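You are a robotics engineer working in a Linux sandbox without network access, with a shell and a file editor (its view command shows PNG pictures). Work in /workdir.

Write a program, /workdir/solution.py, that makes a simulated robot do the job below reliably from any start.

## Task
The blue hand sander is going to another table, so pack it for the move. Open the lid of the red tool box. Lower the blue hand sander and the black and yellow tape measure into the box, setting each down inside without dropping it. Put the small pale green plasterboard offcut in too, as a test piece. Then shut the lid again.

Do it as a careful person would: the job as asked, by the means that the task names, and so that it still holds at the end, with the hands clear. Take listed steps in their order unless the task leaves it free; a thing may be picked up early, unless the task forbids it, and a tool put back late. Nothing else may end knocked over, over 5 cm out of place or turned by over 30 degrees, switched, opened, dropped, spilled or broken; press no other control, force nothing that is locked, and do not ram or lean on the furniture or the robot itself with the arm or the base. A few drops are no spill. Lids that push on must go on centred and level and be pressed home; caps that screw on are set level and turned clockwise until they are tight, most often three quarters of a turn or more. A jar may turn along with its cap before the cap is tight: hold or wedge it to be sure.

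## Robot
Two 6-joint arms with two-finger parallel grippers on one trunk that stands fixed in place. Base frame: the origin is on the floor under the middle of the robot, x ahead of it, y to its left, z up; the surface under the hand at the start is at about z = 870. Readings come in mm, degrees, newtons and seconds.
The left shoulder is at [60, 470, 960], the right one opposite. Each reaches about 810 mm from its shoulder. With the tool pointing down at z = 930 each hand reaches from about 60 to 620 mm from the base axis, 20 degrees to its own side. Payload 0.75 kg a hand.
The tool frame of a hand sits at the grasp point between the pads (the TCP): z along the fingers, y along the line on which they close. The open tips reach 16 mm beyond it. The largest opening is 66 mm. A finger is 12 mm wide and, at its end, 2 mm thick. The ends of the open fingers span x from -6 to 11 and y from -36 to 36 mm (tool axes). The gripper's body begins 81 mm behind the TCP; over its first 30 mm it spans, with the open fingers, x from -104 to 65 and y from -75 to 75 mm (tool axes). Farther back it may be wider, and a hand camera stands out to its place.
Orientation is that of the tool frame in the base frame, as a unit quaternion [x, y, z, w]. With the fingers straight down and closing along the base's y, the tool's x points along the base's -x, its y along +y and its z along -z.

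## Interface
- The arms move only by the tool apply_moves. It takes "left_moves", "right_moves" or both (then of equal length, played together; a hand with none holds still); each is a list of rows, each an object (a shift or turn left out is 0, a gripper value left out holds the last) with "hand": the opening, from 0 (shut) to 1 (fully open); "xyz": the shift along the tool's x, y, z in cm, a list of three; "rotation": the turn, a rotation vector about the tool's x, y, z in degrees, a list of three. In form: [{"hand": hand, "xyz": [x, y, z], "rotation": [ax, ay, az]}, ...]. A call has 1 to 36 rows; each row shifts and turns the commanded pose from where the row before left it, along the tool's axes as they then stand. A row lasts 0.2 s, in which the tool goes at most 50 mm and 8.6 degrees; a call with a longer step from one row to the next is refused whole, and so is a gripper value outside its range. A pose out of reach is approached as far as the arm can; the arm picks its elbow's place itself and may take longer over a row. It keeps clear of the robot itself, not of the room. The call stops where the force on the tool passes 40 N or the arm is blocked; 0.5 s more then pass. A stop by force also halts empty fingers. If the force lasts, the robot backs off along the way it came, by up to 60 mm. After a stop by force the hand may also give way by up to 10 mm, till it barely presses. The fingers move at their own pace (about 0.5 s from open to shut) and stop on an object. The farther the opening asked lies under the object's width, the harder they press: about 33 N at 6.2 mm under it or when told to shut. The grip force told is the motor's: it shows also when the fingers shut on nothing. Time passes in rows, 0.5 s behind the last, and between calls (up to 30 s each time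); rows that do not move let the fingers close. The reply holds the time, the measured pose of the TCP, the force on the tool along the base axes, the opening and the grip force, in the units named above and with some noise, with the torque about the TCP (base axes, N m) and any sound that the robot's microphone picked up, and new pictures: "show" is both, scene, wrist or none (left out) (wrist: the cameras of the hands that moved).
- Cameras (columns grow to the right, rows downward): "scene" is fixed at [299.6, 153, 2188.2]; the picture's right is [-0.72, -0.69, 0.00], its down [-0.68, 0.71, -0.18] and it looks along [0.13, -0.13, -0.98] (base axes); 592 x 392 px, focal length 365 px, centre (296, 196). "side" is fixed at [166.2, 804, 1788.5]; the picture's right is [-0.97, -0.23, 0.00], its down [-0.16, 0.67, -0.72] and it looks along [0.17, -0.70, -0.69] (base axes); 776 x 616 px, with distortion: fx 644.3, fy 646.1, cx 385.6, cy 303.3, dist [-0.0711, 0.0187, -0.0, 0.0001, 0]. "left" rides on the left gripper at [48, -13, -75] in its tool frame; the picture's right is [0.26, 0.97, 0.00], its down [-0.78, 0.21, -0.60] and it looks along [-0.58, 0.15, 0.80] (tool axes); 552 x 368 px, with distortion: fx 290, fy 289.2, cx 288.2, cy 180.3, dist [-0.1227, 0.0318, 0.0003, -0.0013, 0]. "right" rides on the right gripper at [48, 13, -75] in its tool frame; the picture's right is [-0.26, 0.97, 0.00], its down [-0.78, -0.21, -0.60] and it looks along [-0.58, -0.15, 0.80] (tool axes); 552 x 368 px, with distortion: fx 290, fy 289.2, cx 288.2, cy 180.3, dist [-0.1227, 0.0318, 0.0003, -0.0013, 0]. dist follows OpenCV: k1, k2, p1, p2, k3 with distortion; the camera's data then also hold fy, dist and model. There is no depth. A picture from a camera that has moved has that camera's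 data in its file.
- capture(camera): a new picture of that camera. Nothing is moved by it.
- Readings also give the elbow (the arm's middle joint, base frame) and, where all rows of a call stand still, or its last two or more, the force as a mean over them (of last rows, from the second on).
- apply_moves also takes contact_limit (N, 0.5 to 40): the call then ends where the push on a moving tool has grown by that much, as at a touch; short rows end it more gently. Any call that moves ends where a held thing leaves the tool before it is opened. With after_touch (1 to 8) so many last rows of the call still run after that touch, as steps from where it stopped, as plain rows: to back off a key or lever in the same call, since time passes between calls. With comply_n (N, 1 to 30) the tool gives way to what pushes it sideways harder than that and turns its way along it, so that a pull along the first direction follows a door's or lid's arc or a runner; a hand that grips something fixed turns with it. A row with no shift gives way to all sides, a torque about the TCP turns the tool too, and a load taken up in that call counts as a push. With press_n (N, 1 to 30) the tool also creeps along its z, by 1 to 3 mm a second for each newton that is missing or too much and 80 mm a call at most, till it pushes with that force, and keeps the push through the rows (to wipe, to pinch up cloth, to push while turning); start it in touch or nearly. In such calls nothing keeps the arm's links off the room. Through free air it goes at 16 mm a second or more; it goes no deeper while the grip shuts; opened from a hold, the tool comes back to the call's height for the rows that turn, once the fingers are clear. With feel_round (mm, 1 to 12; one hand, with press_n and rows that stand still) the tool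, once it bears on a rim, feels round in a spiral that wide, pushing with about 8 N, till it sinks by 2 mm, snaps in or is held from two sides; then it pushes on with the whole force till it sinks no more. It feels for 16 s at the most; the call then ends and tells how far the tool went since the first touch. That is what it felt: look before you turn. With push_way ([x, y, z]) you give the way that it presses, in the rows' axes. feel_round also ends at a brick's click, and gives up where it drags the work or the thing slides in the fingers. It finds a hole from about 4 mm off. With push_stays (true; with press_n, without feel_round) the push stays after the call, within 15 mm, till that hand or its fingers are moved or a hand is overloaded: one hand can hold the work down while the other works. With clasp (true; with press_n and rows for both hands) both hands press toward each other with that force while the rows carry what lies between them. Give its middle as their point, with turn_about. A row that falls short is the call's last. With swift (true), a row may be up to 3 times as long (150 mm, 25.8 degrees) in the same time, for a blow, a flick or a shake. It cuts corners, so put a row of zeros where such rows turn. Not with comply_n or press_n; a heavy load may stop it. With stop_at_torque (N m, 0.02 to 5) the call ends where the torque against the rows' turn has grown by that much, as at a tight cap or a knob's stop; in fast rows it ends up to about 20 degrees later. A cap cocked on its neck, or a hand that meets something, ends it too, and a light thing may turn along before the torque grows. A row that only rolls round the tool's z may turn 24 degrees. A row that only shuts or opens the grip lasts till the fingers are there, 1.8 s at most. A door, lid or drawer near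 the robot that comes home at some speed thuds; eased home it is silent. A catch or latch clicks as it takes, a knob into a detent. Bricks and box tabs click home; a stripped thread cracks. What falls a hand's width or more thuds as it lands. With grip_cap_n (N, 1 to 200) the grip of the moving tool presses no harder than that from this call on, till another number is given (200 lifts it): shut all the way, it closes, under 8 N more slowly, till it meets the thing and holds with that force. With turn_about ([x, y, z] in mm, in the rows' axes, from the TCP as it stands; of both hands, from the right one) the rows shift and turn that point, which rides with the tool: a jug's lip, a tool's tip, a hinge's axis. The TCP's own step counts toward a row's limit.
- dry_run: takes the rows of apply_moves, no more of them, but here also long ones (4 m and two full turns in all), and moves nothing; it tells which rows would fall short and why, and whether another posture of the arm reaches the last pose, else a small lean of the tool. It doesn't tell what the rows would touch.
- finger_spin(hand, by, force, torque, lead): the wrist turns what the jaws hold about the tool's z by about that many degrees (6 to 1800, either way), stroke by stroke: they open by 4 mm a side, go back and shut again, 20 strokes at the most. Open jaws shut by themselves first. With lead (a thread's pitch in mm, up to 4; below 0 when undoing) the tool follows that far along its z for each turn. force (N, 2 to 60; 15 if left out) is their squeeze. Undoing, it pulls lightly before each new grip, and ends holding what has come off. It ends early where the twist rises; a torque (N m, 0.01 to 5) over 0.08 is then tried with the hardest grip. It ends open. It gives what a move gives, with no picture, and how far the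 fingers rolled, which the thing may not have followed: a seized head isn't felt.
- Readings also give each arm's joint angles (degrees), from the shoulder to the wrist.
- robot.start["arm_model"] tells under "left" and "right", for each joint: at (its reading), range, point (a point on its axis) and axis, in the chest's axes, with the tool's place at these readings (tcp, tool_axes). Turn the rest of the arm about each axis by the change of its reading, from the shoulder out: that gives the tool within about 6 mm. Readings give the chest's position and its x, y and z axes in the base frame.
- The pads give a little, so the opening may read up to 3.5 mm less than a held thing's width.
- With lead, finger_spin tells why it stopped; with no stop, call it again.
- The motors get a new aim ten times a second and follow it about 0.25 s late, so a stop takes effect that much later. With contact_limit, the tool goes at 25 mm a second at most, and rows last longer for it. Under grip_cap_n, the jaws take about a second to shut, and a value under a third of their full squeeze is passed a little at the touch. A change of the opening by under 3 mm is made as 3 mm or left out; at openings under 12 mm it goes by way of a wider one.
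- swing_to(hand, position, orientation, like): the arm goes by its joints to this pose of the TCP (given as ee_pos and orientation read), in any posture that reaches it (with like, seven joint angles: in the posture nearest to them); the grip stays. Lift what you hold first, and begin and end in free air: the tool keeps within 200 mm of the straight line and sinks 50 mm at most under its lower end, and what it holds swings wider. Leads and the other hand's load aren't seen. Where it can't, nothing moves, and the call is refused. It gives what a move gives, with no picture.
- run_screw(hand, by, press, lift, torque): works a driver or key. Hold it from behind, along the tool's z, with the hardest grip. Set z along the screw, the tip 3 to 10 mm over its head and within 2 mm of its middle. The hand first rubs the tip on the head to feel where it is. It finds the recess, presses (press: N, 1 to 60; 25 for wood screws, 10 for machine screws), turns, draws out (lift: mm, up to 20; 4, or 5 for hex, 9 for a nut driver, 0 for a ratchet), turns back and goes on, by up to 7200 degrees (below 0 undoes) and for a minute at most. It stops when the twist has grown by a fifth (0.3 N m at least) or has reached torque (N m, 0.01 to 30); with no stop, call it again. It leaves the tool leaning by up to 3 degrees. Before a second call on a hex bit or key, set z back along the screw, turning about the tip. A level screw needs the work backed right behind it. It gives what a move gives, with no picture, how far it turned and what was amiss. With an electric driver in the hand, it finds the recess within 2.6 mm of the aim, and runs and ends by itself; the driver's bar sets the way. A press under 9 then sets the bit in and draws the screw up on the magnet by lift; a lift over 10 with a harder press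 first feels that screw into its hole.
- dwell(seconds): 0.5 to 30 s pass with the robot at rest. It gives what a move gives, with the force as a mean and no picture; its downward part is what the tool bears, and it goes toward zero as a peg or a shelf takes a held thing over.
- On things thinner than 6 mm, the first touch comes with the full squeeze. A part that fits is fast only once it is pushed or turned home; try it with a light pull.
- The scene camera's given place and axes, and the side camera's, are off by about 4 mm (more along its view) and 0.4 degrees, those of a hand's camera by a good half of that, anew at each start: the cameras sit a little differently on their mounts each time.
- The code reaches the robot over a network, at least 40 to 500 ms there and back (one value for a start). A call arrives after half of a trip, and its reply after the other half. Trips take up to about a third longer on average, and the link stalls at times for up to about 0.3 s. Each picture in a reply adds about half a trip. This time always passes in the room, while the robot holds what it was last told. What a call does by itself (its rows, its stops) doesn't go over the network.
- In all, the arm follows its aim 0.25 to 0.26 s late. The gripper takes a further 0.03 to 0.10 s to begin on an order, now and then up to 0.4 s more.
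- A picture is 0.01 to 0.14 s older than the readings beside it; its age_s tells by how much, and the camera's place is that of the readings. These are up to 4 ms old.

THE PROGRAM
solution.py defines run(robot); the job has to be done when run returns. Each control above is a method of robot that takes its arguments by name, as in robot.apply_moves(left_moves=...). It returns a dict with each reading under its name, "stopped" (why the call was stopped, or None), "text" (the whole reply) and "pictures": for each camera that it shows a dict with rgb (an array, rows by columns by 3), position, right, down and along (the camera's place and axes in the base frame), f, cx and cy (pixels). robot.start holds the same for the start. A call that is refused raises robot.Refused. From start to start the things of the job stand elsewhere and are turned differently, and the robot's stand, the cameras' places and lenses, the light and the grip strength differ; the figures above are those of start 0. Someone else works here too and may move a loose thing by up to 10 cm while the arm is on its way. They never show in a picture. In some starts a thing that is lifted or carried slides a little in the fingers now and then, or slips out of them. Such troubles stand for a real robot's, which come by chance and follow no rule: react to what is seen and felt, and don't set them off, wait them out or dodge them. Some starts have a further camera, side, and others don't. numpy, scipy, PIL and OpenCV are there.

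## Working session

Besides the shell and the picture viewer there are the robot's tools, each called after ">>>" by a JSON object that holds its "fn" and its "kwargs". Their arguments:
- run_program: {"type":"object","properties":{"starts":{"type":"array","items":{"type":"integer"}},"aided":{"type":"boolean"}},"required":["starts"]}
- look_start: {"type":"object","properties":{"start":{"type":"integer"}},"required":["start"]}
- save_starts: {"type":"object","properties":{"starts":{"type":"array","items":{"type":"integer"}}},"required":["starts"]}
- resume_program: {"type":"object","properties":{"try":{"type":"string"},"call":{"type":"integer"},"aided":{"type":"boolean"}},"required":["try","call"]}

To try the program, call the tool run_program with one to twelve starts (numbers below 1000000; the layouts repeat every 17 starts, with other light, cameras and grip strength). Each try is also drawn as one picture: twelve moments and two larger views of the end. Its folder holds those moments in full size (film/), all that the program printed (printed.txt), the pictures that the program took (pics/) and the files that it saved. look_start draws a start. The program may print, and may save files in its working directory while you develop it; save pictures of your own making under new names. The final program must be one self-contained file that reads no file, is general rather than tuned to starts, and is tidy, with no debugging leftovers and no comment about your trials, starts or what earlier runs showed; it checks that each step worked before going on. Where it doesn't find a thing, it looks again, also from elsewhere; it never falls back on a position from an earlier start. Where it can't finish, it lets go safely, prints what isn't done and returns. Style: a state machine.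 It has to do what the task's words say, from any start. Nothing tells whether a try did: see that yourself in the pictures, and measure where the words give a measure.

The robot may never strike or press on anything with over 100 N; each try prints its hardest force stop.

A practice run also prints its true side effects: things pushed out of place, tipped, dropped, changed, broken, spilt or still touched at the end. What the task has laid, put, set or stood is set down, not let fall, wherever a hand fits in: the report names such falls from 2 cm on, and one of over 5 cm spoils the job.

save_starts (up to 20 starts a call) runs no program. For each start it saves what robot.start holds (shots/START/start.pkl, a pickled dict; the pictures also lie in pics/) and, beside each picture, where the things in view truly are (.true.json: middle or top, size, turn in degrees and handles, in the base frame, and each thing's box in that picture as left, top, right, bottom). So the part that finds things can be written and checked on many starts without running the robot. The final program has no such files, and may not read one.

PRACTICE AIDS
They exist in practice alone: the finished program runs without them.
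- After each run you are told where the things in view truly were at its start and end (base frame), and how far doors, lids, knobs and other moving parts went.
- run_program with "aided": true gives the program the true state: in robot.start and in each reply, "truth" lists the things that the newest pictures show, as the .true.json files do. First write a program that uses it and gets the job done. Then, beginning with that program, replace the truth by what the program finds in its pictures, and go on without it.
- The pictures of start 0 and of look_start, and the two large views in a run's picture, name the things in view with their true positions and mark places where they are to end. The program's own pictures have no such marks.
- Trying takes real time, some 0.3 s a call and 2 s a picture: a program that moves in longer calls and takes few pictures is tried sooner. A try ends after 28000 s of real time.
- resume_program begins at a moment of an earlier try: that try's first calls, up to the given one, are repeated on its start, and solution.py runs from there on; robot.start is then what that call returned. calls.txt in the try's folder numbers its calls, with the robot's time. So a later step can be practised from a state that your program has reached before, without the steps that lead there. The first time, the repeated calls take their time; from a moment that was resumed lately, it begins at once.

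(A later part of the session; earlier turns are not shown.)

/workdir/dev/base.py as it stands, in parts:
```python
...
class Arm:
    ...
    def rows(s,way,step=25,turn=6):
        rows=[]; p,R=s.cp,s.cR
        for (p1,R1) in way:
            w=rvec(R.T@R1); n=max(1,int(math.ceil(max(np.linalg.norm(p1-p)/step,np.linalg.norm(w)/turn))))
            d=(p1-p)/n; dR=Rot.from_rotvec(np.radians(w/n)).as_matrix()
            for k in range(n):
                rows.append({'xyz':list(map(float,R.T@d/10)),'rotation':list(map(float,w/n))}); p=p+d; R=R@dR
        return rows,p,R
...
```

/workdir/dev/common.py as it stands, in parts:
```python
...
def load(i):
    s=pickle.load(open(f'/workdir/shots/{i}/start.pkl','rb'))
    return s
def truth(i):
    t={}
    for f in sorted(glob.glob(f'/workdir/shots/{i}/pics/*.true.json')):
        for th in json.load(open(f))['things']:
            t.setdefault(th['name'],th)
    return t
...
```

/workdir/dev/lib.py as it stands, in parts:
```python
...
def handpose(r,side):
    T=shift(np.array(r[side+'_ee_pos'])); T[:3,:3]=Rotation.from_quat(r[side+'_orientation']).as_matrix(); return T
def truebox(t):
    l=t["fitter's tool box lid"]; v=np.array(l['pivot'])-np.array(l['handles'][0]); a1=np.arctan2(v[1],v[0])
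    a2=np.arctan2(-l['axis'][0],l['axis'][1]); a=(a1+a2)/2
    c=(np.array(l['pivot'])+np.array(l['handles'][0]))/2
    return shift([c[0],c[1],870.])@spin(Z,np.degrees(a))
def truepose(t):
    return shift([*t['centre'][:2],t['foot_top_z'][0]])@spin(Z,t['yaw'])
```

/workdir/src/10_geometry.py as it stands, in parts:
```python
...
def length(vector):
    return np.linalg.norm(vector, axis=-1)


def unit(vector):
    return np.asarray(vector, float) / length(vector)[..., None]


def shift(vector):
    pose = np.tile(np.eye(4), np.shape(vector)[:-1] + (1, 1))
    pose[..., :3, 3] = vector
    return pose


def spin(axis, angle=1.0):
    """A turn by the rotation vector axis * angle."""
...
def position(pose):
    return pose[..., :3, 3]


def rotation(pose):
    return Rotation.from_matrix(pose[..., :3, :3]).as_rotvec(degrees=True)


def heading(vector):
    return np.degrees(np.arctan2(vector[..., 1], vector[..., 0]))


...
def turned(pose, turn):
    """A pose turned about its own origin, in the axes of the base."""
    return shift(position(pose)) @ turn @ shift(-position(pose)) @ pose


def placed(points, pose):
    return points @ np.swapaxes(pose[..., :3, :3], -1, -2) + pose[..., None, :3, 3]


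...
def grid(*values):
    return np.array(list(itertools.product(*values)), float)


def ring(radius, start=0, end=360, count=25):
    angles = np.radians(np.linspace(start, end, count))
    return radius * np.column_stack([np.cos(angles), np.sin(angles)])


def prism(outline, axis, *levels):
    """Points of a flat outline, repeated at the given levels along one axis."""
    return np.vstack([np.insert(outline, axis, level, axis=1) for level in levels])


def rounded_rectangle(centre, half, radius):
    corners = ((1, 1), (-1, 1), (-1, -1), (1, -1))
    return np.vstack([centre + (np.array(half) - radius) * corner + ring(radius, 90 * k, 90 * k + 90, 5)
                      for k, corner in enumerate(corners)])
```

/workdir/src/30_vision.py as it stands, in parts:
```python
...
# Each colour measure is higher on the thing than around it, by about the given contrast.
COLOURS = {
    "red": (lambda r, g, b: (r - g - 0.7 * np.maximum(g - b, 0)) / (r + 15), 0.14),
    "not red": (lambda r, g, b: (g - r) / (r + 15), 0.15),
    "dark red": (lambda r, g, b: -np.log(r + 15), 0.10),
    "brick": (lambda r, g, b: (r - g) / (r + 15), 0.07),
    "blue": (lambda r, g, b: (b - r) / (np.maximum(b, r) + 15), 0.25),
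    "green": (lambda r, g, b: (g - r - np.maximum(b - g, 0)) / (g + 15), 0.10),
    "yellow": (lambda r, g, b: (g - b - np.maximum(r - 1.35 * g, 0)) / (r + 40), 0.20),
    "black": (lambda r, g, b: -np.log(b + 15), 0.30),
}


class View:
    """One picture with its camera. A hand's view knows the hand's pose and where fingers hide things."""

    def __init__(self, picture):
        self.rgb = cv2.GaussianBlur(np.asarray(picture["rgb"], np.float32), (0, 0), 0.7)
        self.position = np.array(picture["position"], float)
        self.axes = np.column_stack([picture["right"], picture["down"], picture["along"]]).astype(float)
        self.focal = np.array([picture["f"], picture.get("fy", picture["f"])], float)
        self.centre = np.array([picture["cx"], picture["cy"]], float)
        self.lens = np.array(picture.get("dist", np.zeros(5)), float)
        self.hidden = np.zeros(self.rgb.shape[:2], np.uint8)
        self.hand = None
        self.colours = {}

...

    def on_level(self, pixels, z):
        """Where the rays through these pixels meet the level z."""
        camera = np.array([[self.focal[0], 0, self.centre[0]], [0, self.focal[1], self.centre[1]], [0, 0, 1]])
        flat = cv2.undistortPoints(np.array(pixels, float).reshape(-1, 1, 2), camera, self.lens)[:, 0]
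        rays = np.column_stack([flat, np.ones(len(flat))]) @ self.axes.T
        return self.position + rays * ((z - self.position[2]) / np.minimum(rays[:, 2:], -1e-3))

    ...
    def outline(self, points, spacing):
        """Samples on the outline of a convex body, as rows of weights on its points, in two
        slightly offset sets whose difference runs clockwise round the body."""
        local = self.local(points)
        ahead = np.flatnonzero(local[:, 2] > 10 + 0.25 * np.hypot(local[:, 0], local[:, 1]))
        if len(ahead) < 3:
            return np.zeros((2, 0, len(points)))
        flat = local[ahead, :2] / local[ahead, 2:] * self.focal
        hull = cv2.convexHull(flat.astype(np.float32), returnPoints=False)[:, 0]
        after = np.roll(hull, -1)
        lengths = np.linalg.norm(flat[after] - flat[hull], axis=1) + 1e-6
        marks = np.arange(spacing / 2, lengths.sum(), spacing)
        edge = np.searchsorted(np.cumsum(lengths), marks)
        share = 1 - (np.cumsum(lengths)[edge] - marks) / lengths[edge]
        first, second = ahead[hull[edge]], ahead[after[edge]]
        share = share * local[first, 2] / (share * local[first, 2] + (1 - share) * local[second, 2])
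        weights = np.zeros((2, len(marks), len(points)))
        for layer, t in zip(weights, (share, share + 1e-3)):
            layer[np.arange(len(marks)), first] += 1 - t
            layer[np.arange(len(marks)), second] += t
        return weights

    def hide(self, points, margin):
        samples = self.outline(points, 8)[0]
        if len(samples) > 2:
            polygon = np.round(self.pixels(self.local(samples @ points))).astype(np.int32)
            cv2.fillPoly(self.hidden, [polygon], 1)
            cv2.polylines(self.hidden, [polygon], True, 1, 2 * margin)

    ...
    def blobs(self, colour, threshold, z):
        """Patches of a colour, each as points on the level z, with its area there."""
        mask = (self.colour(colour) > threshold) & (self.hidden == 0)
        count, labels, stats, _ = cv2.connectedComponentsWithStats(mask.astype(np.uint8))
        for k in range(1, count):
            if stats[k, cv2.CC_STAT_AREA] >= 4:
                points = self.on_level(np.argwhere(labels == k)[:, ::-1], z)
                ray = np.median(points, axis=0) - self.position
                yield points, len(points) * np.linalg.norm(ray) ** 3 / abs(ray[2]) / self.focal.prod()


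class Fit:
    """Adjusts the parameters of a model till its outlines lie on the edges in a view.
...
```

View /workdir/view/a.png

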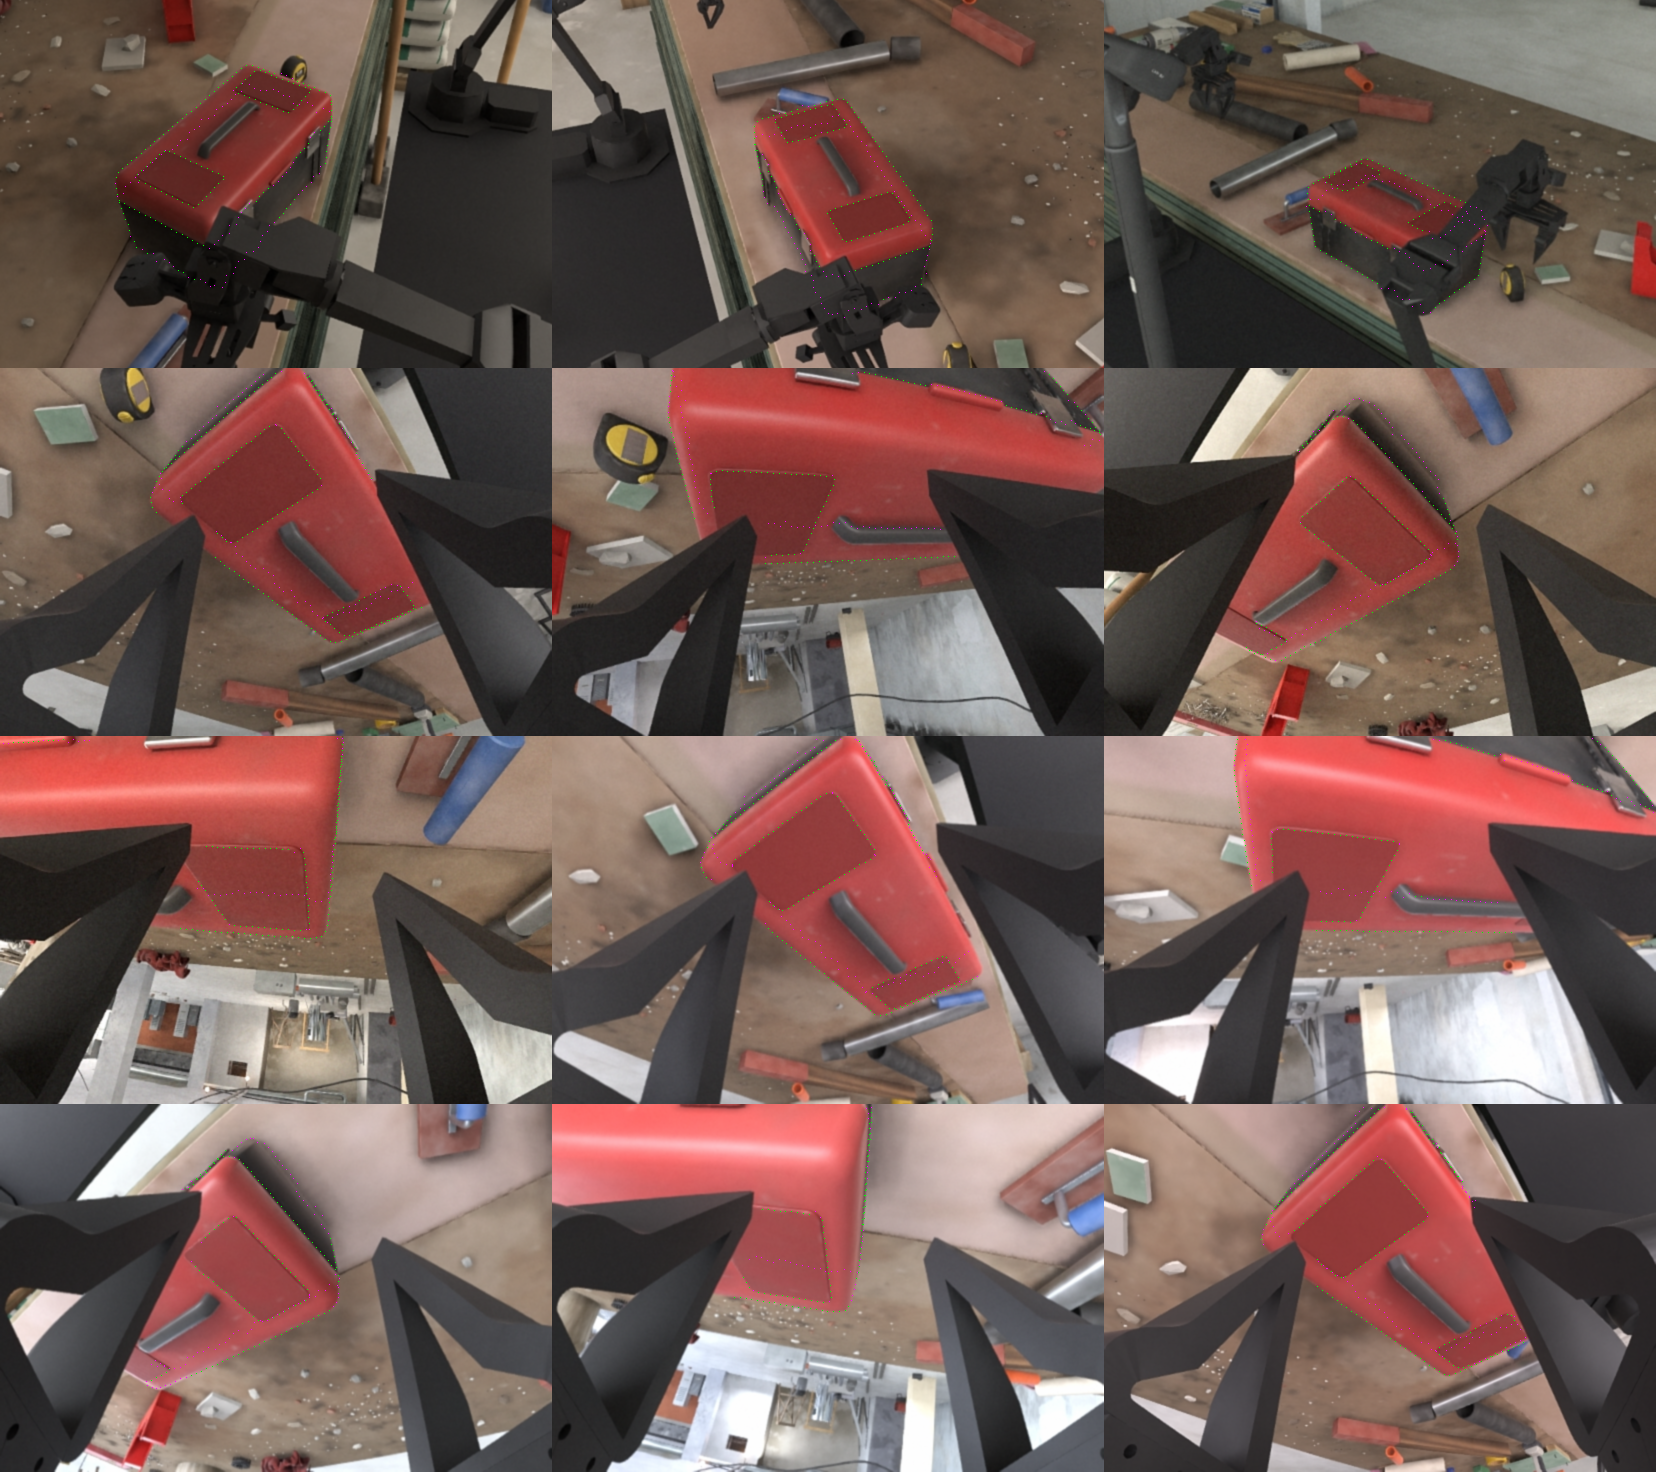

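```bash
cd /workdir; python3 - <<'E'
import re
s=open('src/30_vision.py').read()
a=s.index('COLOURS = {'); b=s.index('class View')
s=s[:a]+'''COLOURS = {
    "red": (lambda r, g, b: (r - g - 0.7 * np.maximum(g - b, 0)) / (r + 15), 0.14),
    "dark red": (lambda r, g, b: -np.log(r + 15), 0.10),
    "brick": (lambda r, g, b: (r - g) / (r + 15), 0.07),
    "blue": (lambda r, g, b: (b - r) / (np.maximum(b, r) + 15), 0.25),
    "green": (lambda r, g, b: np.maximum(g - r - np.maximum(b - g, 0), -0.02 * g) / (g + 15), 0.06),
    "not brown": (lambda r, g, b: np.minimum(g - r, 0) / (r + 15), 0.08),
    "yellow": (lambda r, g, b: (g - b - np.maximum(r - 1.35 * g, 0)) / (r + 40), 0.20),
    "black": (lambda r, g, b: -np.log(b + 15), 0.30),
}


'''+s[b:]
s=s.replace('''    """One picture with its camera. A hand's view knows the hand's pose and where fingers hide things."""

    def __init__(self, picture):
''','''    """One picture with its camera, whose given pose is moved by the correction. doubt tells how
    far off the view may put a thing: along x, y and z, and turned about them."""

    def __init__(self, picture, correction, doubt):
''')
s=s.replace('''        self.position = np.array(picture["position"], float)
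        self.axes = np.column_stack([picture["right"], picture["down"], picture["along"]]).astype(float)
''','''        self.position = position(correction @ shift(picture["position"]))
        self.axes = correction[:3, :3] @ np.column_stack([picture["right"], picture["down"], picture["along"]])
        self.doubt = doubt
''')
s=s.replace("        self.hand = None\n","")
s=s.replace('''    def on_level(self''','''    def reach(self, point, distance):
        """How many pixels a distance spans at a point."""
        return min(60, math.ceil(distance * self.focal[0] / length(point - self.position)))

    def on_level(self''')
s=s.replace("np.linalg.norm(flat[after] - flat[hull], axis=1)","length(flat[after] - flat[hull])").replace("np.linalg.norm(ray)","length(ray)")
open('src/30_vision.py','w').write(s)
E
cat > src/40_things.py <<'E'
# ---------------------------------------------------------------------------- the things

TABLE = 870.0
FIXED_CAMERA_DOUBT = (20, 20, 1, 0.2, 0.2, 15)
HAND_CAMERA_DOUBT = (15, 15, 6, 2.5, 2.5, 10)


def nudged(pose, x):
    return shift(x[:3]) @ turned(pose, spin(x[3:6]))


def on_table(point, yaw):
    return shift([point[0], point[1], TABLE]) @ spin(Z, yaw)


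def in_work_area(point):
    return 200 < point[0] < 900 and abs(point[1]) < 750


def long_heading(points):
    spread = np.cov(points[:, :2].T)
    return math.degrees(math.atan2(2 * spread[0, 1], spread[0, 0] - spread[1, 1])) / 2


class Thing:
    """A thing to pack. Its frame has the origin under its middle, x along it and z up.

    parts are its coloured convex bodies; it is sought as a patch of one colour, given as
    (colour, threshold, middle of the patch, least area, largest area). The fingers close along
    y on the grip point, where it is width thick, and may be rolled about x by one of the rolls.
    """

    def __init__(self, name, side, size, parts, patch, yaws, grip, width, rolls):
        self.name, self.side, self.size, self.parts = name, side, np.array(size, float), parts
        self.patch, self.yaws, self.grip, self.width, self.rolls = patch, yaws, np.array(grip, float), width, rolls
        self.pose = None
        self.packed = False

    def fit(self, view, seed, distance):
        """The fit that starts from a pose which may be off by the distance."""
        fit = Fit(view, lambda x: [(placed(points, nudged(seed, x)), colour) for points, colour in self.parts],
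                  np.zeros(6), view.doubt, view.reach(position(seed), distance), view.reach(position(seed), 3) + 1)
        fit.pose = nudged(seed, fit.x)
        return fit

    def fits(self, view):
        """The fits that start from each patch of the thing's colour."""
        colour, threshold, middle, least, most = self.patch
        for points, area in view.blobs(colour, threshold, TABLE + middle[2]):
            centre = points.mean(axis=0)
            if least < area < most and in_work_area(centre):
                for yaw in self.yaws:
                    seed = on_table(centre, long_heading(points) + yaw) @ shift([-middle[0], 0, 0])
                    yield self.fit(view, seed, 25)


def things_to_pack():
    handle = prism(ring(15) + (0, 68), 0, -85, 28.6)
    plate = grid((-86, 85), (-40, 40), (0, 10))
    case = np.vstack([prism(np.vstack([ring(34, 0, 180, 11) + (0, 32), grid((-35, 35), (0, 20))]), 1, -14.5, 14.5),
                      prism(ring(26, count=13) + (0, 32), 1, -17, 17)])
    slab = grid((-35, 35), (-25, 25), (0, 12))
    return [
        Thing("hand sander", "left", (171, 80, 83), [(handle, "blue"), (plate, "brick")],
              ("blue", 0.2, (-28, 0, 70), 1000, 9000), (0, 180), (-8, 0, 67), 30, range(-30, 31, 10)),
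        Thing("tape measure", "right", (72, 36, 67), [(case, "black")],
              ("yellow", 0.28, (0, 0, 45), 30, 4000), (0, 45, 90, 135), (0, 0, 42), 33, (0,)),
        Thing("plasterboard offcut", "right", (70, 50, 12), [(slab[1::2], "green"), (slab, "not brown")],
              ("green", 0.04, (0, 0, 14), 1000, 6000), (0, 60, 120), (0, 0, 2), 50, (0,))]


class Box:
    """The tool box. Its frame has the origin under its middle, x towards the hinge and z up.
    The lid's frame lies in the hinge and has the same axes while the lid is shut."""

    HINGE = shift([107, 0, 124])
    RIM, FLOOR, OPEN = 123, 5, 105
    BODY = np.vstack([prism(rounded_rectangle((0, 0), (96.5, 193.5), 16), 2, 0),
                      prism(rounded_rectangle((0, 0), (105, 198), 16), 2, RIM)])
    LID = np.vstack([prism(rounded_rectangle((-107, 0), (104.5 - inset, 198.5 - inset), max(16 - inset, 1)), 2, z)
                     for inset, z in ((0, 0), (0, 39.5), (5, 51.5), (17, 56.5))])
    PATCHES = [grid((-171, -43), (99 * sign, 179 * sign), (56.5,)) for sign in (1, -1)]

    def __init__(self, pose, angle):
        self.pose, self.angle = pose, angle

    def lid(self, angle=None):
        return self.pose @ self.HINGE @ spin(Y, self.angle if angle is None else angle)

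    def covers(self, point):
        return bool(np.all(np.abs(position(inverse(self.pose) @ shift(point))[:2]) < (100, 195)))

    def fit(self, view, distance, angle_doubt):
        """The fit that starts from this box, which may be off by the distance."""
        top_shows = position(inverse(self.lid()) @ shift(view.position))[2] > 90

        def moved(x):
            return Box(nudged(self.pose, x), self.angle + x[6])

        def model(x):
            box = moved(x)
            lid = box.lid()
            return ([(placed(self.LID, lid), "red")]
                    + [(placed(patch, lid), "dark red") for patch in self.PATCHES if top_shows]
                    + [(placed(self.BODY, box.pose), "black")] * (self.angle > 60))

        middle = position(self.pose @ shift(150 * Z))
        fit = Fit(view, model, np.zeros(7), view.doubt + (angle_doubt,), view.reach(middle, distance), 5)
        fit.box = moved(fit.x)
        return fit

    @classmethod
    def fits(cls, view, angles):
        """The fits that start from each large red patch, with the lid at each of the angles."""
        for angle in angles:
            middle = position(cls(np.eye(4), angle).lid() @ shift([-107, 0, 35]))
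            for points, area in view.blobs("red", 0.36, TABLE + middle[2]):
                if area > 12000 and in_work_area(points.mean(axis=0)):
                    corners = cv2.boxPoints(cv2.minAreaRect(points[:, :2].astype(np.float32)))
                    side = max(np.diff(corners[:3], axis=0), key=length)
                    seed = on_table(corners.mean(axis=0), heading(side) % 180 - 90) @ shift([-middle[0], 0, 0])
                    yield cls(seed, angle).fit(view, 35, 4)


E
cat > dev/t1.py <<'E'
from lib import *
import time
I=np.eye(4)
for i in list(range(17)):
    s=load(i); tr=truth(i)
    for cam in sys.argv[1:]:
        t0=time.time()
        v=View(s['pictures'][cam],I,FIXED_CAMERA_DOUBT)
        fs=sorted(Box.fits(v,(0,105)),key=lambda f:-f.quality); B=truebox(tr)
        out=f'{i:2d} {cam:5s}'
        if fs:
            f=fs[0]; out+=f' box q{f.quality:.2f}/{fs[1].quality if len(fs)>1 else 0:.2f} {np.round((position(f.box.pose)-position(B))[:2]).astype(int)} {rotation(inverse(B)@f.box.pose)[2]:4.1f} a{f.box.angle:4.1f}'
        for th in things_to_pack():
            T=truepose(tr[th.name]); fs=sorted(th.fits(v),key=lambda f:-f.quality)
            good=[f for f in fs if length(position(f.pose)-position(T))<35]; bad=[f for f in fs if f not in good]
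            out+=' | '
            if good:
                f=good[0]; a=rotation(inverse(T)@f.pose)[2]
                if th.side=='right': a=(a+90)%180-90
                out+=f'q{f.quality:.2f} m{f.matched:3.0f} {np.round((position(f.pose)-position(T))[:2]).astype(int)} {a:3.0f}'
            else: out+='MISS'
            if bad: out+=f' bad{bad[0].quality:.2f}'
        print(out,f'{time.time()-t0:.1f}s')
E
cd dev; python3 t1.py scene; python3 t1.py side
```

```text
 0 scene box q0.96/0.25 [ 0 -6] -0.0 a 0.8 | q0.92 m107 [ 0 -7]   1 bad0.64 | q0.67 m 20 [ 0 -9]  -3 | q0.87 m 53 [ 4 -8]   1 0.3s
 1 scene box q0.96/0.24 [-7  1] -0.2 a 2.1 | q0.77 m 78 [-6  3]  -1 bad0.50 | q0.80 m 23 [-7 -1]  -7 | q0.68 m 40 [-5 -3]   0 0.4s
 2 scene box q0.96/0.26 [7 1] -0.1 a 0.9 | q0.95 m 97 [8 0]  -1 bad0.65 | q0.82 m 23 [9 1]  -5 | q0.86 m 49 [10  1]  -1 0.4s
 3 scene box q0.99/0.37 [-4 -1]  0.3 a 1.1 | q0.76 m 87 [-7  0]   0 bad0.51 | q0.69 m 23 [-2 -4]   6 | q0.86 m 64 [-1 -1]  -1 bad0.26 0.2s
 4 scene box q0.97/0.14 [ 1 12]  0.1 a 1.7 | q0.79 m 78 [ 4 14]   0 bad0.53 | q0.83 m 35 [ 2 12]   1 | q0.86 m 71 [ 5 13]  -1 bad0.23 0.3s
 5 scene box q0.92/0.37 [0 7] -0.1 a 1.5 | q0.78 m 87 [3 9]  -0 bad0.50 | q0.69 m 22 [3 7]  -1 | q0.74 m 47 [3 7]   2 bad0.49 0.2s
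 6 scene box q0.94/0.36 [ 1 -1]  0.2 a 2.3 | q0.92 m109 [2 0]   1 bad0.64 | q0.70 m 23 [ 2 -5]   0 | q0.79 m 59 [ 4 -3]  -0 bad0.21 0.3s
 7 scene box q0.94/0.22 [ 0 -8]  0.5 a 1.4 | q0.98 m 96 [ 0 -8]  -0 bad0.65 | q0.80 m 22 [ 2 -9]  -2 | q0.83 m 53 [ 6 -9]   0 0.2s
 8 scene box q0.98/0.07 [-6  1] -0.1 a-0.5 | q0.92 m 88 [-7  2]   0 bad0.63 | q0.77 m 22 [-8  1]  -0 | q0.88 m 57 [-8  1]   1 0.1s
 9 scene box q0.86/0.37 [ 5 -3] -0.4 a 1.6 | q0.95 m 94 [6 0]  -1 bad0.67 | q0.78 m 30 [ 4 -9]  -5 | q0.92 m 68 [10 -7]  -0 0.2s
10 scene box q0.90/0.08 [14  3]  0.1 a-1.9 | q0.72 m 76 [11  1]   2 bad0.47 | q0.75 m 23 [15  5]   0 | q0.89 m 60 [16  7]   1 0.2s
11 scene box q0.92/0.29 [-6 -8]  0.4 a 0.7 | q0.90 m 98 [-9 -9]   0 bad0.62 | q0.86 m 24 [ -6 -10]  -2 | q0.91 m 52 [-4 -9]   1 0.2s
12 scene box q0.96/0.10 [-1  7]  0.2 a-0.0 | q0.90 m124 [-2  7]   1 bad0.65 | q0.81 m 31 [-1  6]   3 | q0.88 m 73 [0 7]   0 0.1s
13 scene box q0.94/0.29 [ 7 -9]  0.1 a 1.5 | q0.91 m105 [  8 -11]   0 bad0.64 | q0.68 m 21 [  7 -13]  -3 | q0.85 m 58 [ 10 -12]   1 0.2s
14 scene box q0.96/0.30 [3 3] -0.1 a 1.5 | q0.83 m 97 [6 4]  -0 bad0.65 | q0.78 m 27 [2 2]  -3 | q0.84 m 70 [4 1]  -0 0.2s
15 scene box q0.94/0.27 [ 5 -3]  0.0 a 2.4 | q0.92 m126 [ 6 -2]   0 bad0.64 | q0.92 m 32 [ 8 -7]   2 | q0.90 m 62 [12 -9]  -1 bad0.26 0.2s
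16 scene box q0.94/0.32 [-1  5]  0.4 a 1.8 | q0.96 m101 [-1  5]   0 bad0.63 | q0.82 m 25 [3 5]  -1 | q0.89 m 56 [3 7]   1 0.3s
 0 side  box q0.77/0.23 [ 6 -7] -0.1 a 1.0 | q0.64 m110 [  4 -10]   0 bad0.47 | q0.62 m 21 [  6 -20]  -0 | q0.76 m 42 [ 12 -26]  -1 bad0.25 0.4s
 1 side  box q0.85/0.12 [-2  0]  0.3 a 1.0 | q0.52 m 55 [-2  2]  -1 bad0.42 | q0.52 m 23 [7 0] -12 | q0.86 m 76 [3 5]  -0 bad0.29 0.4s
 2 side  box q0.64/0.30 [1 7]  0.4 a-0.4 | q0.43 m 37 [ 3 12] -169 bad0.45 | q0.79 m 27 [0 5]   5 | q0.85 m 50 [5 5]   1 0.7s
 3 side  box q0.91/0.27 [-4 -6] -0.2 a 1.2 | q0.59 m 71 [-3 -6]   0 bad0.40 | q0.85 m 46 [-3 -4]  -0 | q0.84 m 71 [ 0 -4]   1 0.3s
 4 side  box q0.23/0.18 [-3 56]  0.2 a 0.4 | q0.72 m 78 [ 4 -2]   1 bad0.58 | q0.82 m 45 [ 1 -2]   2 bad0.15 | q0.49 m 42 [5 0]   0 0.3s
 5 side  box q0.77/0.20 [-1  1]  0.2 a 1.1 | q0.28 m 33 [1 5] 180 | q0.79 m 36 [0 3]   1 | q0.82 m 88 [3 6]  -0 0.3s
 6 side  box q0.90/0.23 [5 5] -0.1 a 0.3 | q0.65 m 99 [7 2]   0 bad0.50 | MISS | q0.42 m 33 [6 3]  -9 bad0.32 0.7s
 7 side  box q0.67/0.18 [15  1]  0.3 a-0.1 | q0.84 m 61 [15  2]   0 bad0.54 | MISS | q0.89 m 49 [19  0]  -2 0.2s
 8 side  box q0.55/0.17 [-2 -4] -0.0 a 0.9 | q0.53 m 52 [-2  0]   0 bad0.50 | q0.88 m 39 [-1 -3]   1 | q0.87 m 91 [ 1 -1]  -1 0.3s
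 9 side  box q0.88/0.24 [ 5 -2]  0.1 a 0.4 | q0.78 m 85 [5 0]  -1 bad0.51 | q0.81 m 39 [ 4 -2]  -0 | q0.61 m 44 [9 0]   3 bad0.23 1.2s
10 side  box q0.67/0.24 [-5 -4]  0.2 a 0.5 | q0.49 m 52 [-3 -4]   0 bad0.39 | q0.75 m 33 [0 0]  -1 | q0.85 m 65 [0 1]   1 0.4s
11 side  box q0.82/0.29 [1 2] -0.1 a 0.9 | q0.65 m 78 [4 4]  -1 bad0.55 | q0.71 m 37 [2 1]   0 | q0.86 m 72 [6 1]  -0 0.3s
12 side  box q0.89/0.25 [ 2 -1]  0.1 a 1.0 | q0.58 m 67 [4 1]  -0 bad0.53 | q0.82 m 48 [3 1]   0 | q0.93 m 88 [6 1]  -0 0.3s
13 side  box q0.86/0.31 [-3  7]  0.2 a 1.3 | q0.74 m 78 [-2  9]   1 bad0.52 | q0.34 m 12 [-4 25] -73 bad0.39 | q0.89 m 63 [2 9]  -0 0.3s
14 side  box q0.87/0.19 [-3  0]  0.4 a 0.3 | q0.54 m 51 [-1  2]   1 bad0.57 | q0.90 m 38 [-2  1]   5 | q0.90 m 64 [3 1]  -0 0.3s
15 side  box q0.81/0.25 [0 5] -0.1 a 1.3 | q0.42 m 53 [ 2 10]  -0 | q0.87 m 43 [3 6]   0 | q0.84 m 78 [5 6]  -2 0.3s
16 side  box q0.78/0.09 [8 3]  0.2 a-0.1 | q0.69 m 53 [8 4]  -0 bad0.50 | q0.84 m 29 [10  1]  -2 | q0.90 m 50 [14  4]   1 0.3s
```

```bash
cd /workdir; cat > src/20_kinematics.py <<'E'
# ---------------------------------------------------------------------------- the arm's build

SHOULDERS = {"left": np.array([60.0, 470, 960]), "right": np.array([60.0, -470, 960])}
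UPPER_ARM, FOREARM, HAND = 305.9, 300.0, 200.0
EASY_REACH, FULL_REACH = 584.0, 598.0
LOWEST_JOINTS = np.array([-165, -85, 0, -165, 14, -160])
HIGHEST_JOINTS = np.array([165, 75, 155, 165, 120, 160])
OPEN_GAP = 66.0


def wrist_of(tool):
    return position(tool) - HAND * tool[..., :3, 2]


def joints_of(side, tool):
    """Azimuth, lean of the upper arm, bend of the elbow and the three wrist angles."""
    wrist = wrist_of(tool) - SHOULDERS[side]
    bend = np.arccos(np.clip((length(wrist) ** 2 - UPPER_ARM ** 2 - FOREARM ** 2) / (2 * UPPER_ARM * FOREARM), -1, 1))
    lean = (np.arctan2(length(wrist[..., :2]), wrist[..., 2])
            - np.arctan2(FOREARM * np.sin(bend), UPPER_ARM + FOREARM * np.cos(bend)))
    azimuth, lean, bend = heading(wrist), np.degrees(lean), np.degrees(bend)
    rest = spin(Y, -lean - bend) @ spin(Z, -azimuth) @ tool
    return np.stack([azimuth, lean, bend, heading(rest[..., :3, 2]),
                     np.degrees(np.arccos(np.clip(rest[..., 2, 2], -1, 1))),
                     heading(rest[..., 2, :3] * (-1, 1, 1))], axis=-1)


def elbow_of(side, joints):
    return shift(SHOULDERS[side]) @ spin(Z, joints[..., 0]) @ spin(Y, joints[..., 1]) @ shift(UPPER_ARM * Z)


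def tool_of(side, joints):
    wrist = elbow_of(side, joints) @ spin(Y, joints[..., 2]) @ shift(FOREARM * Z)
    return wrist @ spin(Z, joints[..., 3]) @ spin(Y, joints[..., 4]) @ spin(Z, joints[..., 5]) @ shift(HAND * Z)


def slack(side, tool):
    """How far inside its range of easy postures the arm is; below 0 the pose is out of reach."""
    joints = joints_of(side, tool)
    room = np.minimum(joints - LOWEST_JOINTS, HIGHEST_JOINTS - joints).min(axis=-1)
    return np.minimum(room, EASY_REACH + 1 - length(wrist_of(tool) - SHOULDERS[side]))


def leaned(side, tool, reach=EASY_REACH):
    """The pose, with the tool leaned about its grasp point as far as it takes to reach it."""
    back, to_shoulder = -tool[..., :3, 2], SHOULDERS[side] - position(tool)
    far = length(to_shoulder)
    allowed = np.arccos(np.clip((far ** 2 + HAND ** 2 - reach ** 2) / (2 * HAND * far), -1, 1))
    angle = np.arccos(np.clip(np.sum(back * to_shoulder, axis=-1) / far, -1, 1))
    return turned(tool, spin(unit(np.cross(back, to_shoulder) + 1e-9), np.degrees(np.maximum(angle - allowed, 0))))


def finger(gap, sign, depths):
    """Corners of a finger in the tool frame, at these depths behind its tip."""
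    corners = np.vstack([grid((-2 - 0.1 * d, 8.4 + 0.22 * d), (0, 2 + 0.38 * d), (16 - d,)) for d in depths])
    return (corners + gap / 2 * Y) * (1, sign, 1)


E
cat > dev/t2.py <<'E'
from lib import *
I=np.eye(4)
def handview(r,side,C=I):
    T=handpose(r,side); v=View(r['pictures'][side],C,HAND_CAMERA_DOUBT); g=r[side+'_finger_gap']
    for sg in (1,-1): v.hide(placed(finger(g,sg,range(0,80,15)),C@T),10)
    return v
def mount(r,side):
    T=handpose(r,side); v=View(r['pictures'][side],I,None); g=r[side+'_finger_gap']
    f=Fit(v,lambda x:[(placed(finger(g,sg,(0,46))+x,T),'black') for sg in(1,-1)],np.zeros(3),(2,2,2),12)
    return f.x,f.quality
data={}
for d in (2,4,7):
    st,log=pickle.load(open(f'/workdir/runs/005_start{d}/log.pkl','rb'))
    B=Box(truebox({t['name']:t for t in st['truth']}),0)
    for side in ('left','right'):
        m,q=mount(st,side); print(d,side,'mount',m,q); rows=[]
        for tg,sd,r in log:
            if sd!=side or side not in r['pictures']: continue
            T=handpose(r,side); best=None
            for tw in (-8,0,8):
                C=T@spin(Z,tw)@shift(-m)@inverse(T)
                f=B.fit(handview(r,side,C),20,0.01); f.T=B.pose@inverse(f.box.pose)@T@spin(Z,tw)
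                if best is None or f.matched>best.matched: best=f
            e=np.r_[position(best.T)-position(T),rotation(best.T@inverse(T))]
            q=joints_of(side,T); dq=(joints_of(side,best.T)-q+180)%360-180
            print('  ',np.round(q).astype(int),np.round(e,1),np.round(dq,1),f'{best.quality:.2f} {best.matched:.0f}')
            if best.quality>0.55: rows.append((q,T,e))
        data[d,side]=rows
pickle.dump(data,open('/tmp/cal.pkl','wb'))
E
cd dev; python3 t2.py
```

```text
2 left mount [ 1.96 -2.18 -0.64] 0.4879990030805619
   [-41  26  24  -3 126  12] [-4.4 -3.3 -4.2  1.  -1.6 -1.8] [-1.8 -1.9  4.   2.2 -2.5  1.5] 0.91 181
   [-42  27  35  -3 114  12] [-3.8 -2.6 -2.8  1.1 -1.4 -2. ] [-1.5 -0.9  2.   1.9 -1.3  1.4] 0.86 186
   [-42  29  40  -3 107  12] [-4.8 -2.1 -2.7  1.1 -1.9 -2. ] [-1.6 -1.4  2.6  2.2 -1.8  1.2] 0.81 185
   [-13   1  80 -27  88  64] [-2.7 -0.9 -0.8  1.7 -1.1 -2.6] [-1.1 -0.1 -0.3  1.6  0.4  1.8] 0.75 135
   [-23   6  80 -25  77  59] [-1.8 -0.3 -0.8  1.6 -1.2 -2.6] [-0.8  0.2 -0.5  1.4  0.7  1.9] 0.70 155
   [-74   1  78  24  84 -56] [ 1.4 -4.  -1.5  2.4 -1.8 -1.8] [-1.   1.2 -0.7  1.9  0.6  1.7] 0.80 150
   [-64   6  80  22  73 -50] [-13.6  -1.   15.2   2.5   0.9  -2.1] [-1.9  0.5 -4.  -0.4  5.7  2.5] 0.60 125
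   [-74   3  79  24  84 -57] [ 2.6 -1.1 -2.7  1.9 -1.8 -2.2] [-0.5  0.3  0.6  1.7 -0.5  2. ] 0.77 145
   [ -93   37   79   64   93 -117] [-1.5 -0.7  9.1  2.7  1.9 -2.2] [-0.  -1.5 -0.3 -0.8 -0.5  5.2] 0.80 85
   [ -86   36   82   67   87 -116] [-9.9  2.9  6.2  4.   5.1 -4.6] [-0.6 -3.7  1.8 -3.1 -2.7  8. ] 0.74 59
   [-67  48   2  23 124 -63] [-1.1 -1.4 -2.3  2.3 -0.9 -2.2] [-0.8  1.6 -2.2  2.5  1.2  3.6] 0.91 143
2 right mount [-3.25 -1.45  0.44] 0.40175959308970277
   [ 36  22  29   5 125 -25] [-6.4  5.2 -1.9  1.2 -1.7  2.5] [ 1.2 -3.   4.9 -0.1 -3.9 -1.6] 0.89 211
   [ 38  23  38   5 116 -25] [-6.4  4.1  1.   1.2 -1.9  2.7] [ 1.1 -2.4  3.3 -0.2 -3.  -2. ] 0.75 194
   [ 39  25  43   4 108 -24] [-4.2  4.2  2.7  1.1 -1.1  2.6] [ 0.6 -1.1  1.2  0.3 -1.5 -2. ] 0.80 221
   [  7   7  71  30  97 -76] [-1.9  2.7  5.4  0.6 -2.3  1.9] [ 0.3 -0.8  0.1  0.4 -0.6 -2.1] 0.90 215
   [ 17   9  75  29  86 -71] [-1.2  3.4  5.4  0.7 -1.9  1.8] [ 0.4 -0.5 -0.2  0.4 -0.5 -1.9] 0.81 211
   [ 70 -11  86 -20  81  43] [-5.5  6.2  0.7 -0.1 -1.   2.2] [ 1.7  0.1  0.1 -0.7 -0.6 -0.6] 0.79 146
   [ 60  -3  87 -16  71  36] [-5.5  5.1  2.6  0.2 -1.   2.3] [ 1.2 -0.4  0.2 -0.3 -0.8 -1. ] 0.81 159
   [ 70  -9  86 -20  81  43] [-5.5  6.3  1.2  0.1 -0.8  2.3] [ 1.6  0.1 -0.1 -0.5 -0.6 -0.7] 0.80 146
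   [ 98  22  98 -67  87 121] [-2.4 21.3 -3.8 -2.2 -0.5  1.9] [ 0.1  3.5 -3.9 -0.9 -0.3 -3. ] 0.70 93
   [ 90  21 100 -71  80 118] [-3.   0.9 -1.4 -2.   0.1  1.3] [ 0.5  0.   0.3 -0.1 -0.1 -1.9] 0.74 109
   [ 64  37  11 -14 126  56] [-5.6  3.1 -1.1  0.8 -1.   3. ] [ 1.  -3.9  7.4  0.3 -4.9 -0.9] 0.83 172
4 left mount [ 1.19 -0.58  4.05] 0.5167261424709111
   [-47  29  22  -3 126   1] [-6.5 -2.1 -1.  -1.5 -0.3 -0.4] [-0.5 -3.   5.2 -0.8 -3.5 -0.4] 0.90 158
   [-47  28  34  -2 114   3] [-7.3 -1.8  2.9 -1.6 -0.   0. ] [-0.4 -1.9  2.3 -1.1 -1.7 -0.8] 0.84 167
   [-46  31  39  -2 107   3] [-8.9 -2.5  2.6 -1.4 -0.7  0.5] [-0.9 -2.4  3.2 -0.3 -2.4 -1.5] 0.80 179
   [-21  -4  84 -23  82  52] [ -4.3 -20.5  22.4   4.    0.    1.2] [-6.8  2.7 -8.1  6.1  4.2 -9.1] 0.58 107
   [-30   3  84 -21  72  47] [-5.2 -6.6 13.9  1.2  0.1  1.5] [-2.3  0.1 -3.1  2.7  2.2 -5.1] 0.68 136
   [-79   9  70  27  88 -65] [-1.1 -0.5 -3.8 -0.3  1.4  0.4] [ 0.5  0.1  0.2 -1.4 -0.2 -0.3] 0.80 137
   [-69  13  72  25  78 -59] [-4.6 -0.1 -0.2 -1.2  1.7  0.8] [ 0.2 -0.3 -0.  -1.8  0.2 -0.8] 0.93 111
   [-79  11  70  27  88 -65] [ 0.1 -0.4 -4.6 -0.6  1.6  0.7] [ 0.8  0.   0.4 -1.6 -0.6 -0.5] 0.79 138
   [ -93   49   58   63  100 -112] [-7.9  8.2  0.3  0.2  5.  -1. ] [-0.2 -3.2  2.7 -4.3 -1.7  1.5] 0.65 61
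   [ -87   46   65   65   95 -112] [  2.5 -10.7  -6.5   3.4   9.2  15.4] [  3.5  13.6 -27.9  -8.9  17.2  11.6] 0.68 63
   [-73  53   2  32 121 -71] [-0.8 -1.4  1.3  0.1  1.9 -0.3] [ 0.5  0.9 -2.1 -1.5  1.8  0.8] 0.56 125
4 right mount [ 1.2   1.57 -0.48] 0.4237621496071872
   [ 28  18  34   6 125 -37] [-7.3  0.1 -2.6  0.5 -0.9  5.1] [ 0.5 -2.6  4.3  0.2 -2.2 -4.7] 0.86 211
   [ 31  18  44   5 115 -36] [-6.2 -0.6  0.2  0.9 -1.2  5.6] [ 0.2 -2.1  2.8  0.4 -1.7 -5.4] 0.74 196
   [ 33  20  50   5 107 -35] [-4.2 -0.6  2.7  0.4 -0.2  5.4] [-0.  -0.6  0.3  0.6  0.4 -5.2] 0.79 228
   [ -2  10  66  32 104 -87] [-2.5  2.1  4.2  0.8 -2.5  4.7] [ 0.  -0.2 -0.4  0.7  0.7 -4.8] 0.87 212
   [  9  11  72  31  93 -82] [-2.1  1.4  3.4  0.9 -2.3  4.5] [-0.1 -0.1 -0.2  0.9  0.6 -4.9] 0.77 199
   [ 60 -20  93 -13  80  28] [-0.5  0.2 -3.3 -1.7 -0.8  4.8] [-0.6 -0.2  0.6  1.  -0.6 -5.7] 0.79 138
   [ 50 -12  94  -9  69  21] [-3.6  0.1 -0.5 -1.9 -0.9  4.3] [ 0.3 -0.3  0.3  0.4  0.3 -4.7] 0.81 156
   [ 61 -20  94 -13  80  29] [-0.9  1.4 -3.2 -1.9 -0.8  4.4] [-0.   0.1  0.5  0.5 -0.4 -4.8] 0.79 140
   [101  10 114 -68  84 124] [ 1.8 -2.3  2.  -5.3  0.6  1. ] [-0.6 -0.4 -0.6  1.1  0.4 -6.5] 0.83 113
   [ 90   9 115 -73  76 120] [ 0.3 -5.9 -1.  -5.2 -0.8  1. ] [ 0.1 -0.1  0.8 -0.1  1.  -4.4] 0.88 137
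   [ 57  27  23  -7 126  49] [-3.7 -1.9 -3.7 -0.6 -0.6  5.6] [ 0.5 -2.8  5.4 -0.3 -3.  -5. ] 0.82 180
7 left mount [-4.46 -0.75  0.98] 0.5322029092195537
   [-51  28  23  -2 124   1] [ 5.7  3.2 -1.6  3.  -0.4  2.7] [-0.3  3.  -4.7  2.9  3.8 -1.2] 0.88 147
   [-53  35  15  -3 123   3] [ 0.6  2.2 -2.9  3.2 -1.2  3.1] [-1.3  1.8 -2.7  4.   2.7 -1.8] 0.88 185
   [-54  45   3  -3 123   4] [-1.3  4.6 -2.8  2.5 -1.7  3.1] [-1.3 -3.5  7.3  4.1 -2.7 -1.7] 0.80 184
   [-28  -1  73 -26  89  53] [ 1.9  3.7 -3.4  4.2  1.   0.6] [-1.2  1.8 -2.6  3.6  3.2 -2.2] 0.84 171
   [-37   5  73 -24  79  48] [ 2.2  4.2 -3.   4.2  0.5  0.2] [-0.8  1.7 -2.7  3.5  3.6 -1.8] 0.82 194
   [-88   9  60  28  93 -59] [ 8.   3.5  2.9  1.1 -2.4  2.8] [-0.2  0.9 -0.9  3.3  1.9 -1.2] 0.75 174
   [-77  12  63  25  83 -54] [ 5.1  3.6  6.1  2.1 -1.8  2.3] [-0.6  1.5 -2.8  3.   3.6 -0.6] 0.85 151
   [-88  11  60  28  93 -60] [10.3  4.3  7.   1.3 -1.8  2.5] [ 0.5  1.2 -2.4  2.4  2.7  0.1] 0.74 163
   [-102   44   56   66  101 -107] [ 0.7 -3.8 27.3 -1.4  1.3  1.2] [ 0.4  0.3 -6.6 -0.2  2.5  4.1] 0.50 68
   [ -96   42   62   68   95 -107] [-1.1 -3.4 15.5  2.6  0.5 -0.5] [-0.   0.3 -3.8 -0.1  1.7  5.8] 0.16 27
   [-86  49   6  42 117 -69] [-0.1  5.3 -1.9  2.1 -1.8  3.6] [-0.6  3.8 -5.8  4.7  4.4  1.4] 0.91 165
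7 right mount [-1.7  -2.14  4.61] 0.4154175003087325
   [ 32   7  48   5 122 -31] [-7.3  4.8 -2.9  1.  -1.1 -0.3] [ 1.5 -2.2  3.3 -0.  -2.7  1.6] 0.86 200
   [ 35   8  57   4 111 -30] [-6.6  2.8 -0.6  1.  -1.1 -0.2] [ 1.  -1.9  2.3  0.  -2.   1.1] 0.78 194
   [ 37  10  63   4 103 -29] [-4.9  2.3  1.9  0.8 -0.4 -0.3] [ 0.6 -1.   0.9  0.3 -0.8  1. ] 0.82 220
   [ -4  -1  78  31 103 -87] [-3.1  1.2  5.2  0.7 -0.4 -0.6] [-0.2 -0.8 -0.   0.8  0.1  0.7] 0.90 214
   [  9  -1  84  30  90 -80] [-3.   1.5  3.8  0.8 -0.1 -1. ] [-0.  -0.9  0.4  0.7 -0.3  1. ] 0.83 212
   [ 76 -24  95 -21  86  46] [-5.8  4.  -2.2  0.5 -0.   0.1] [ 2.2  0.1  0.5 -0.8 -0.2  2.3] 0.81 146
   [ 61 -17  98 -16  73  34] [-5.9  2.7 -0.8  0.7 -0.1 -0.1] [ 1.6 -0.5  0.6 -0.6 -0.3  2. ] 0.80 156
   [ 76 -22  95 -21  87  45] [-5.8  4.5 -2.6  0.4 -0.1 -0. ] [ 2.3  0.1  0.5 -0.9 -0.2  2.5] 0.79 143
   [108  13 111 -62  91 127] [ 0.3 23.6 -4.4 -0.6 -0.6 -0.6] [-1.3  4.8 -5.  -0.7  0.1 -1. ] 0.78 108
   [ 98  11 113 -68  85 123] [ 0.6  1.5 -4.6 -0.6 -1.3 -0.4] [ 0.1  1.6  0.  -0.8  0.7  1.2] 0.86 129
   [ 62  21  32  -7 124  58] [-4.8  3.2 -3.1  0.7 -1.   0.2] [ 1.3 -1.6  3.1 -0.6 -2.5  1. ] 0.88 190
```

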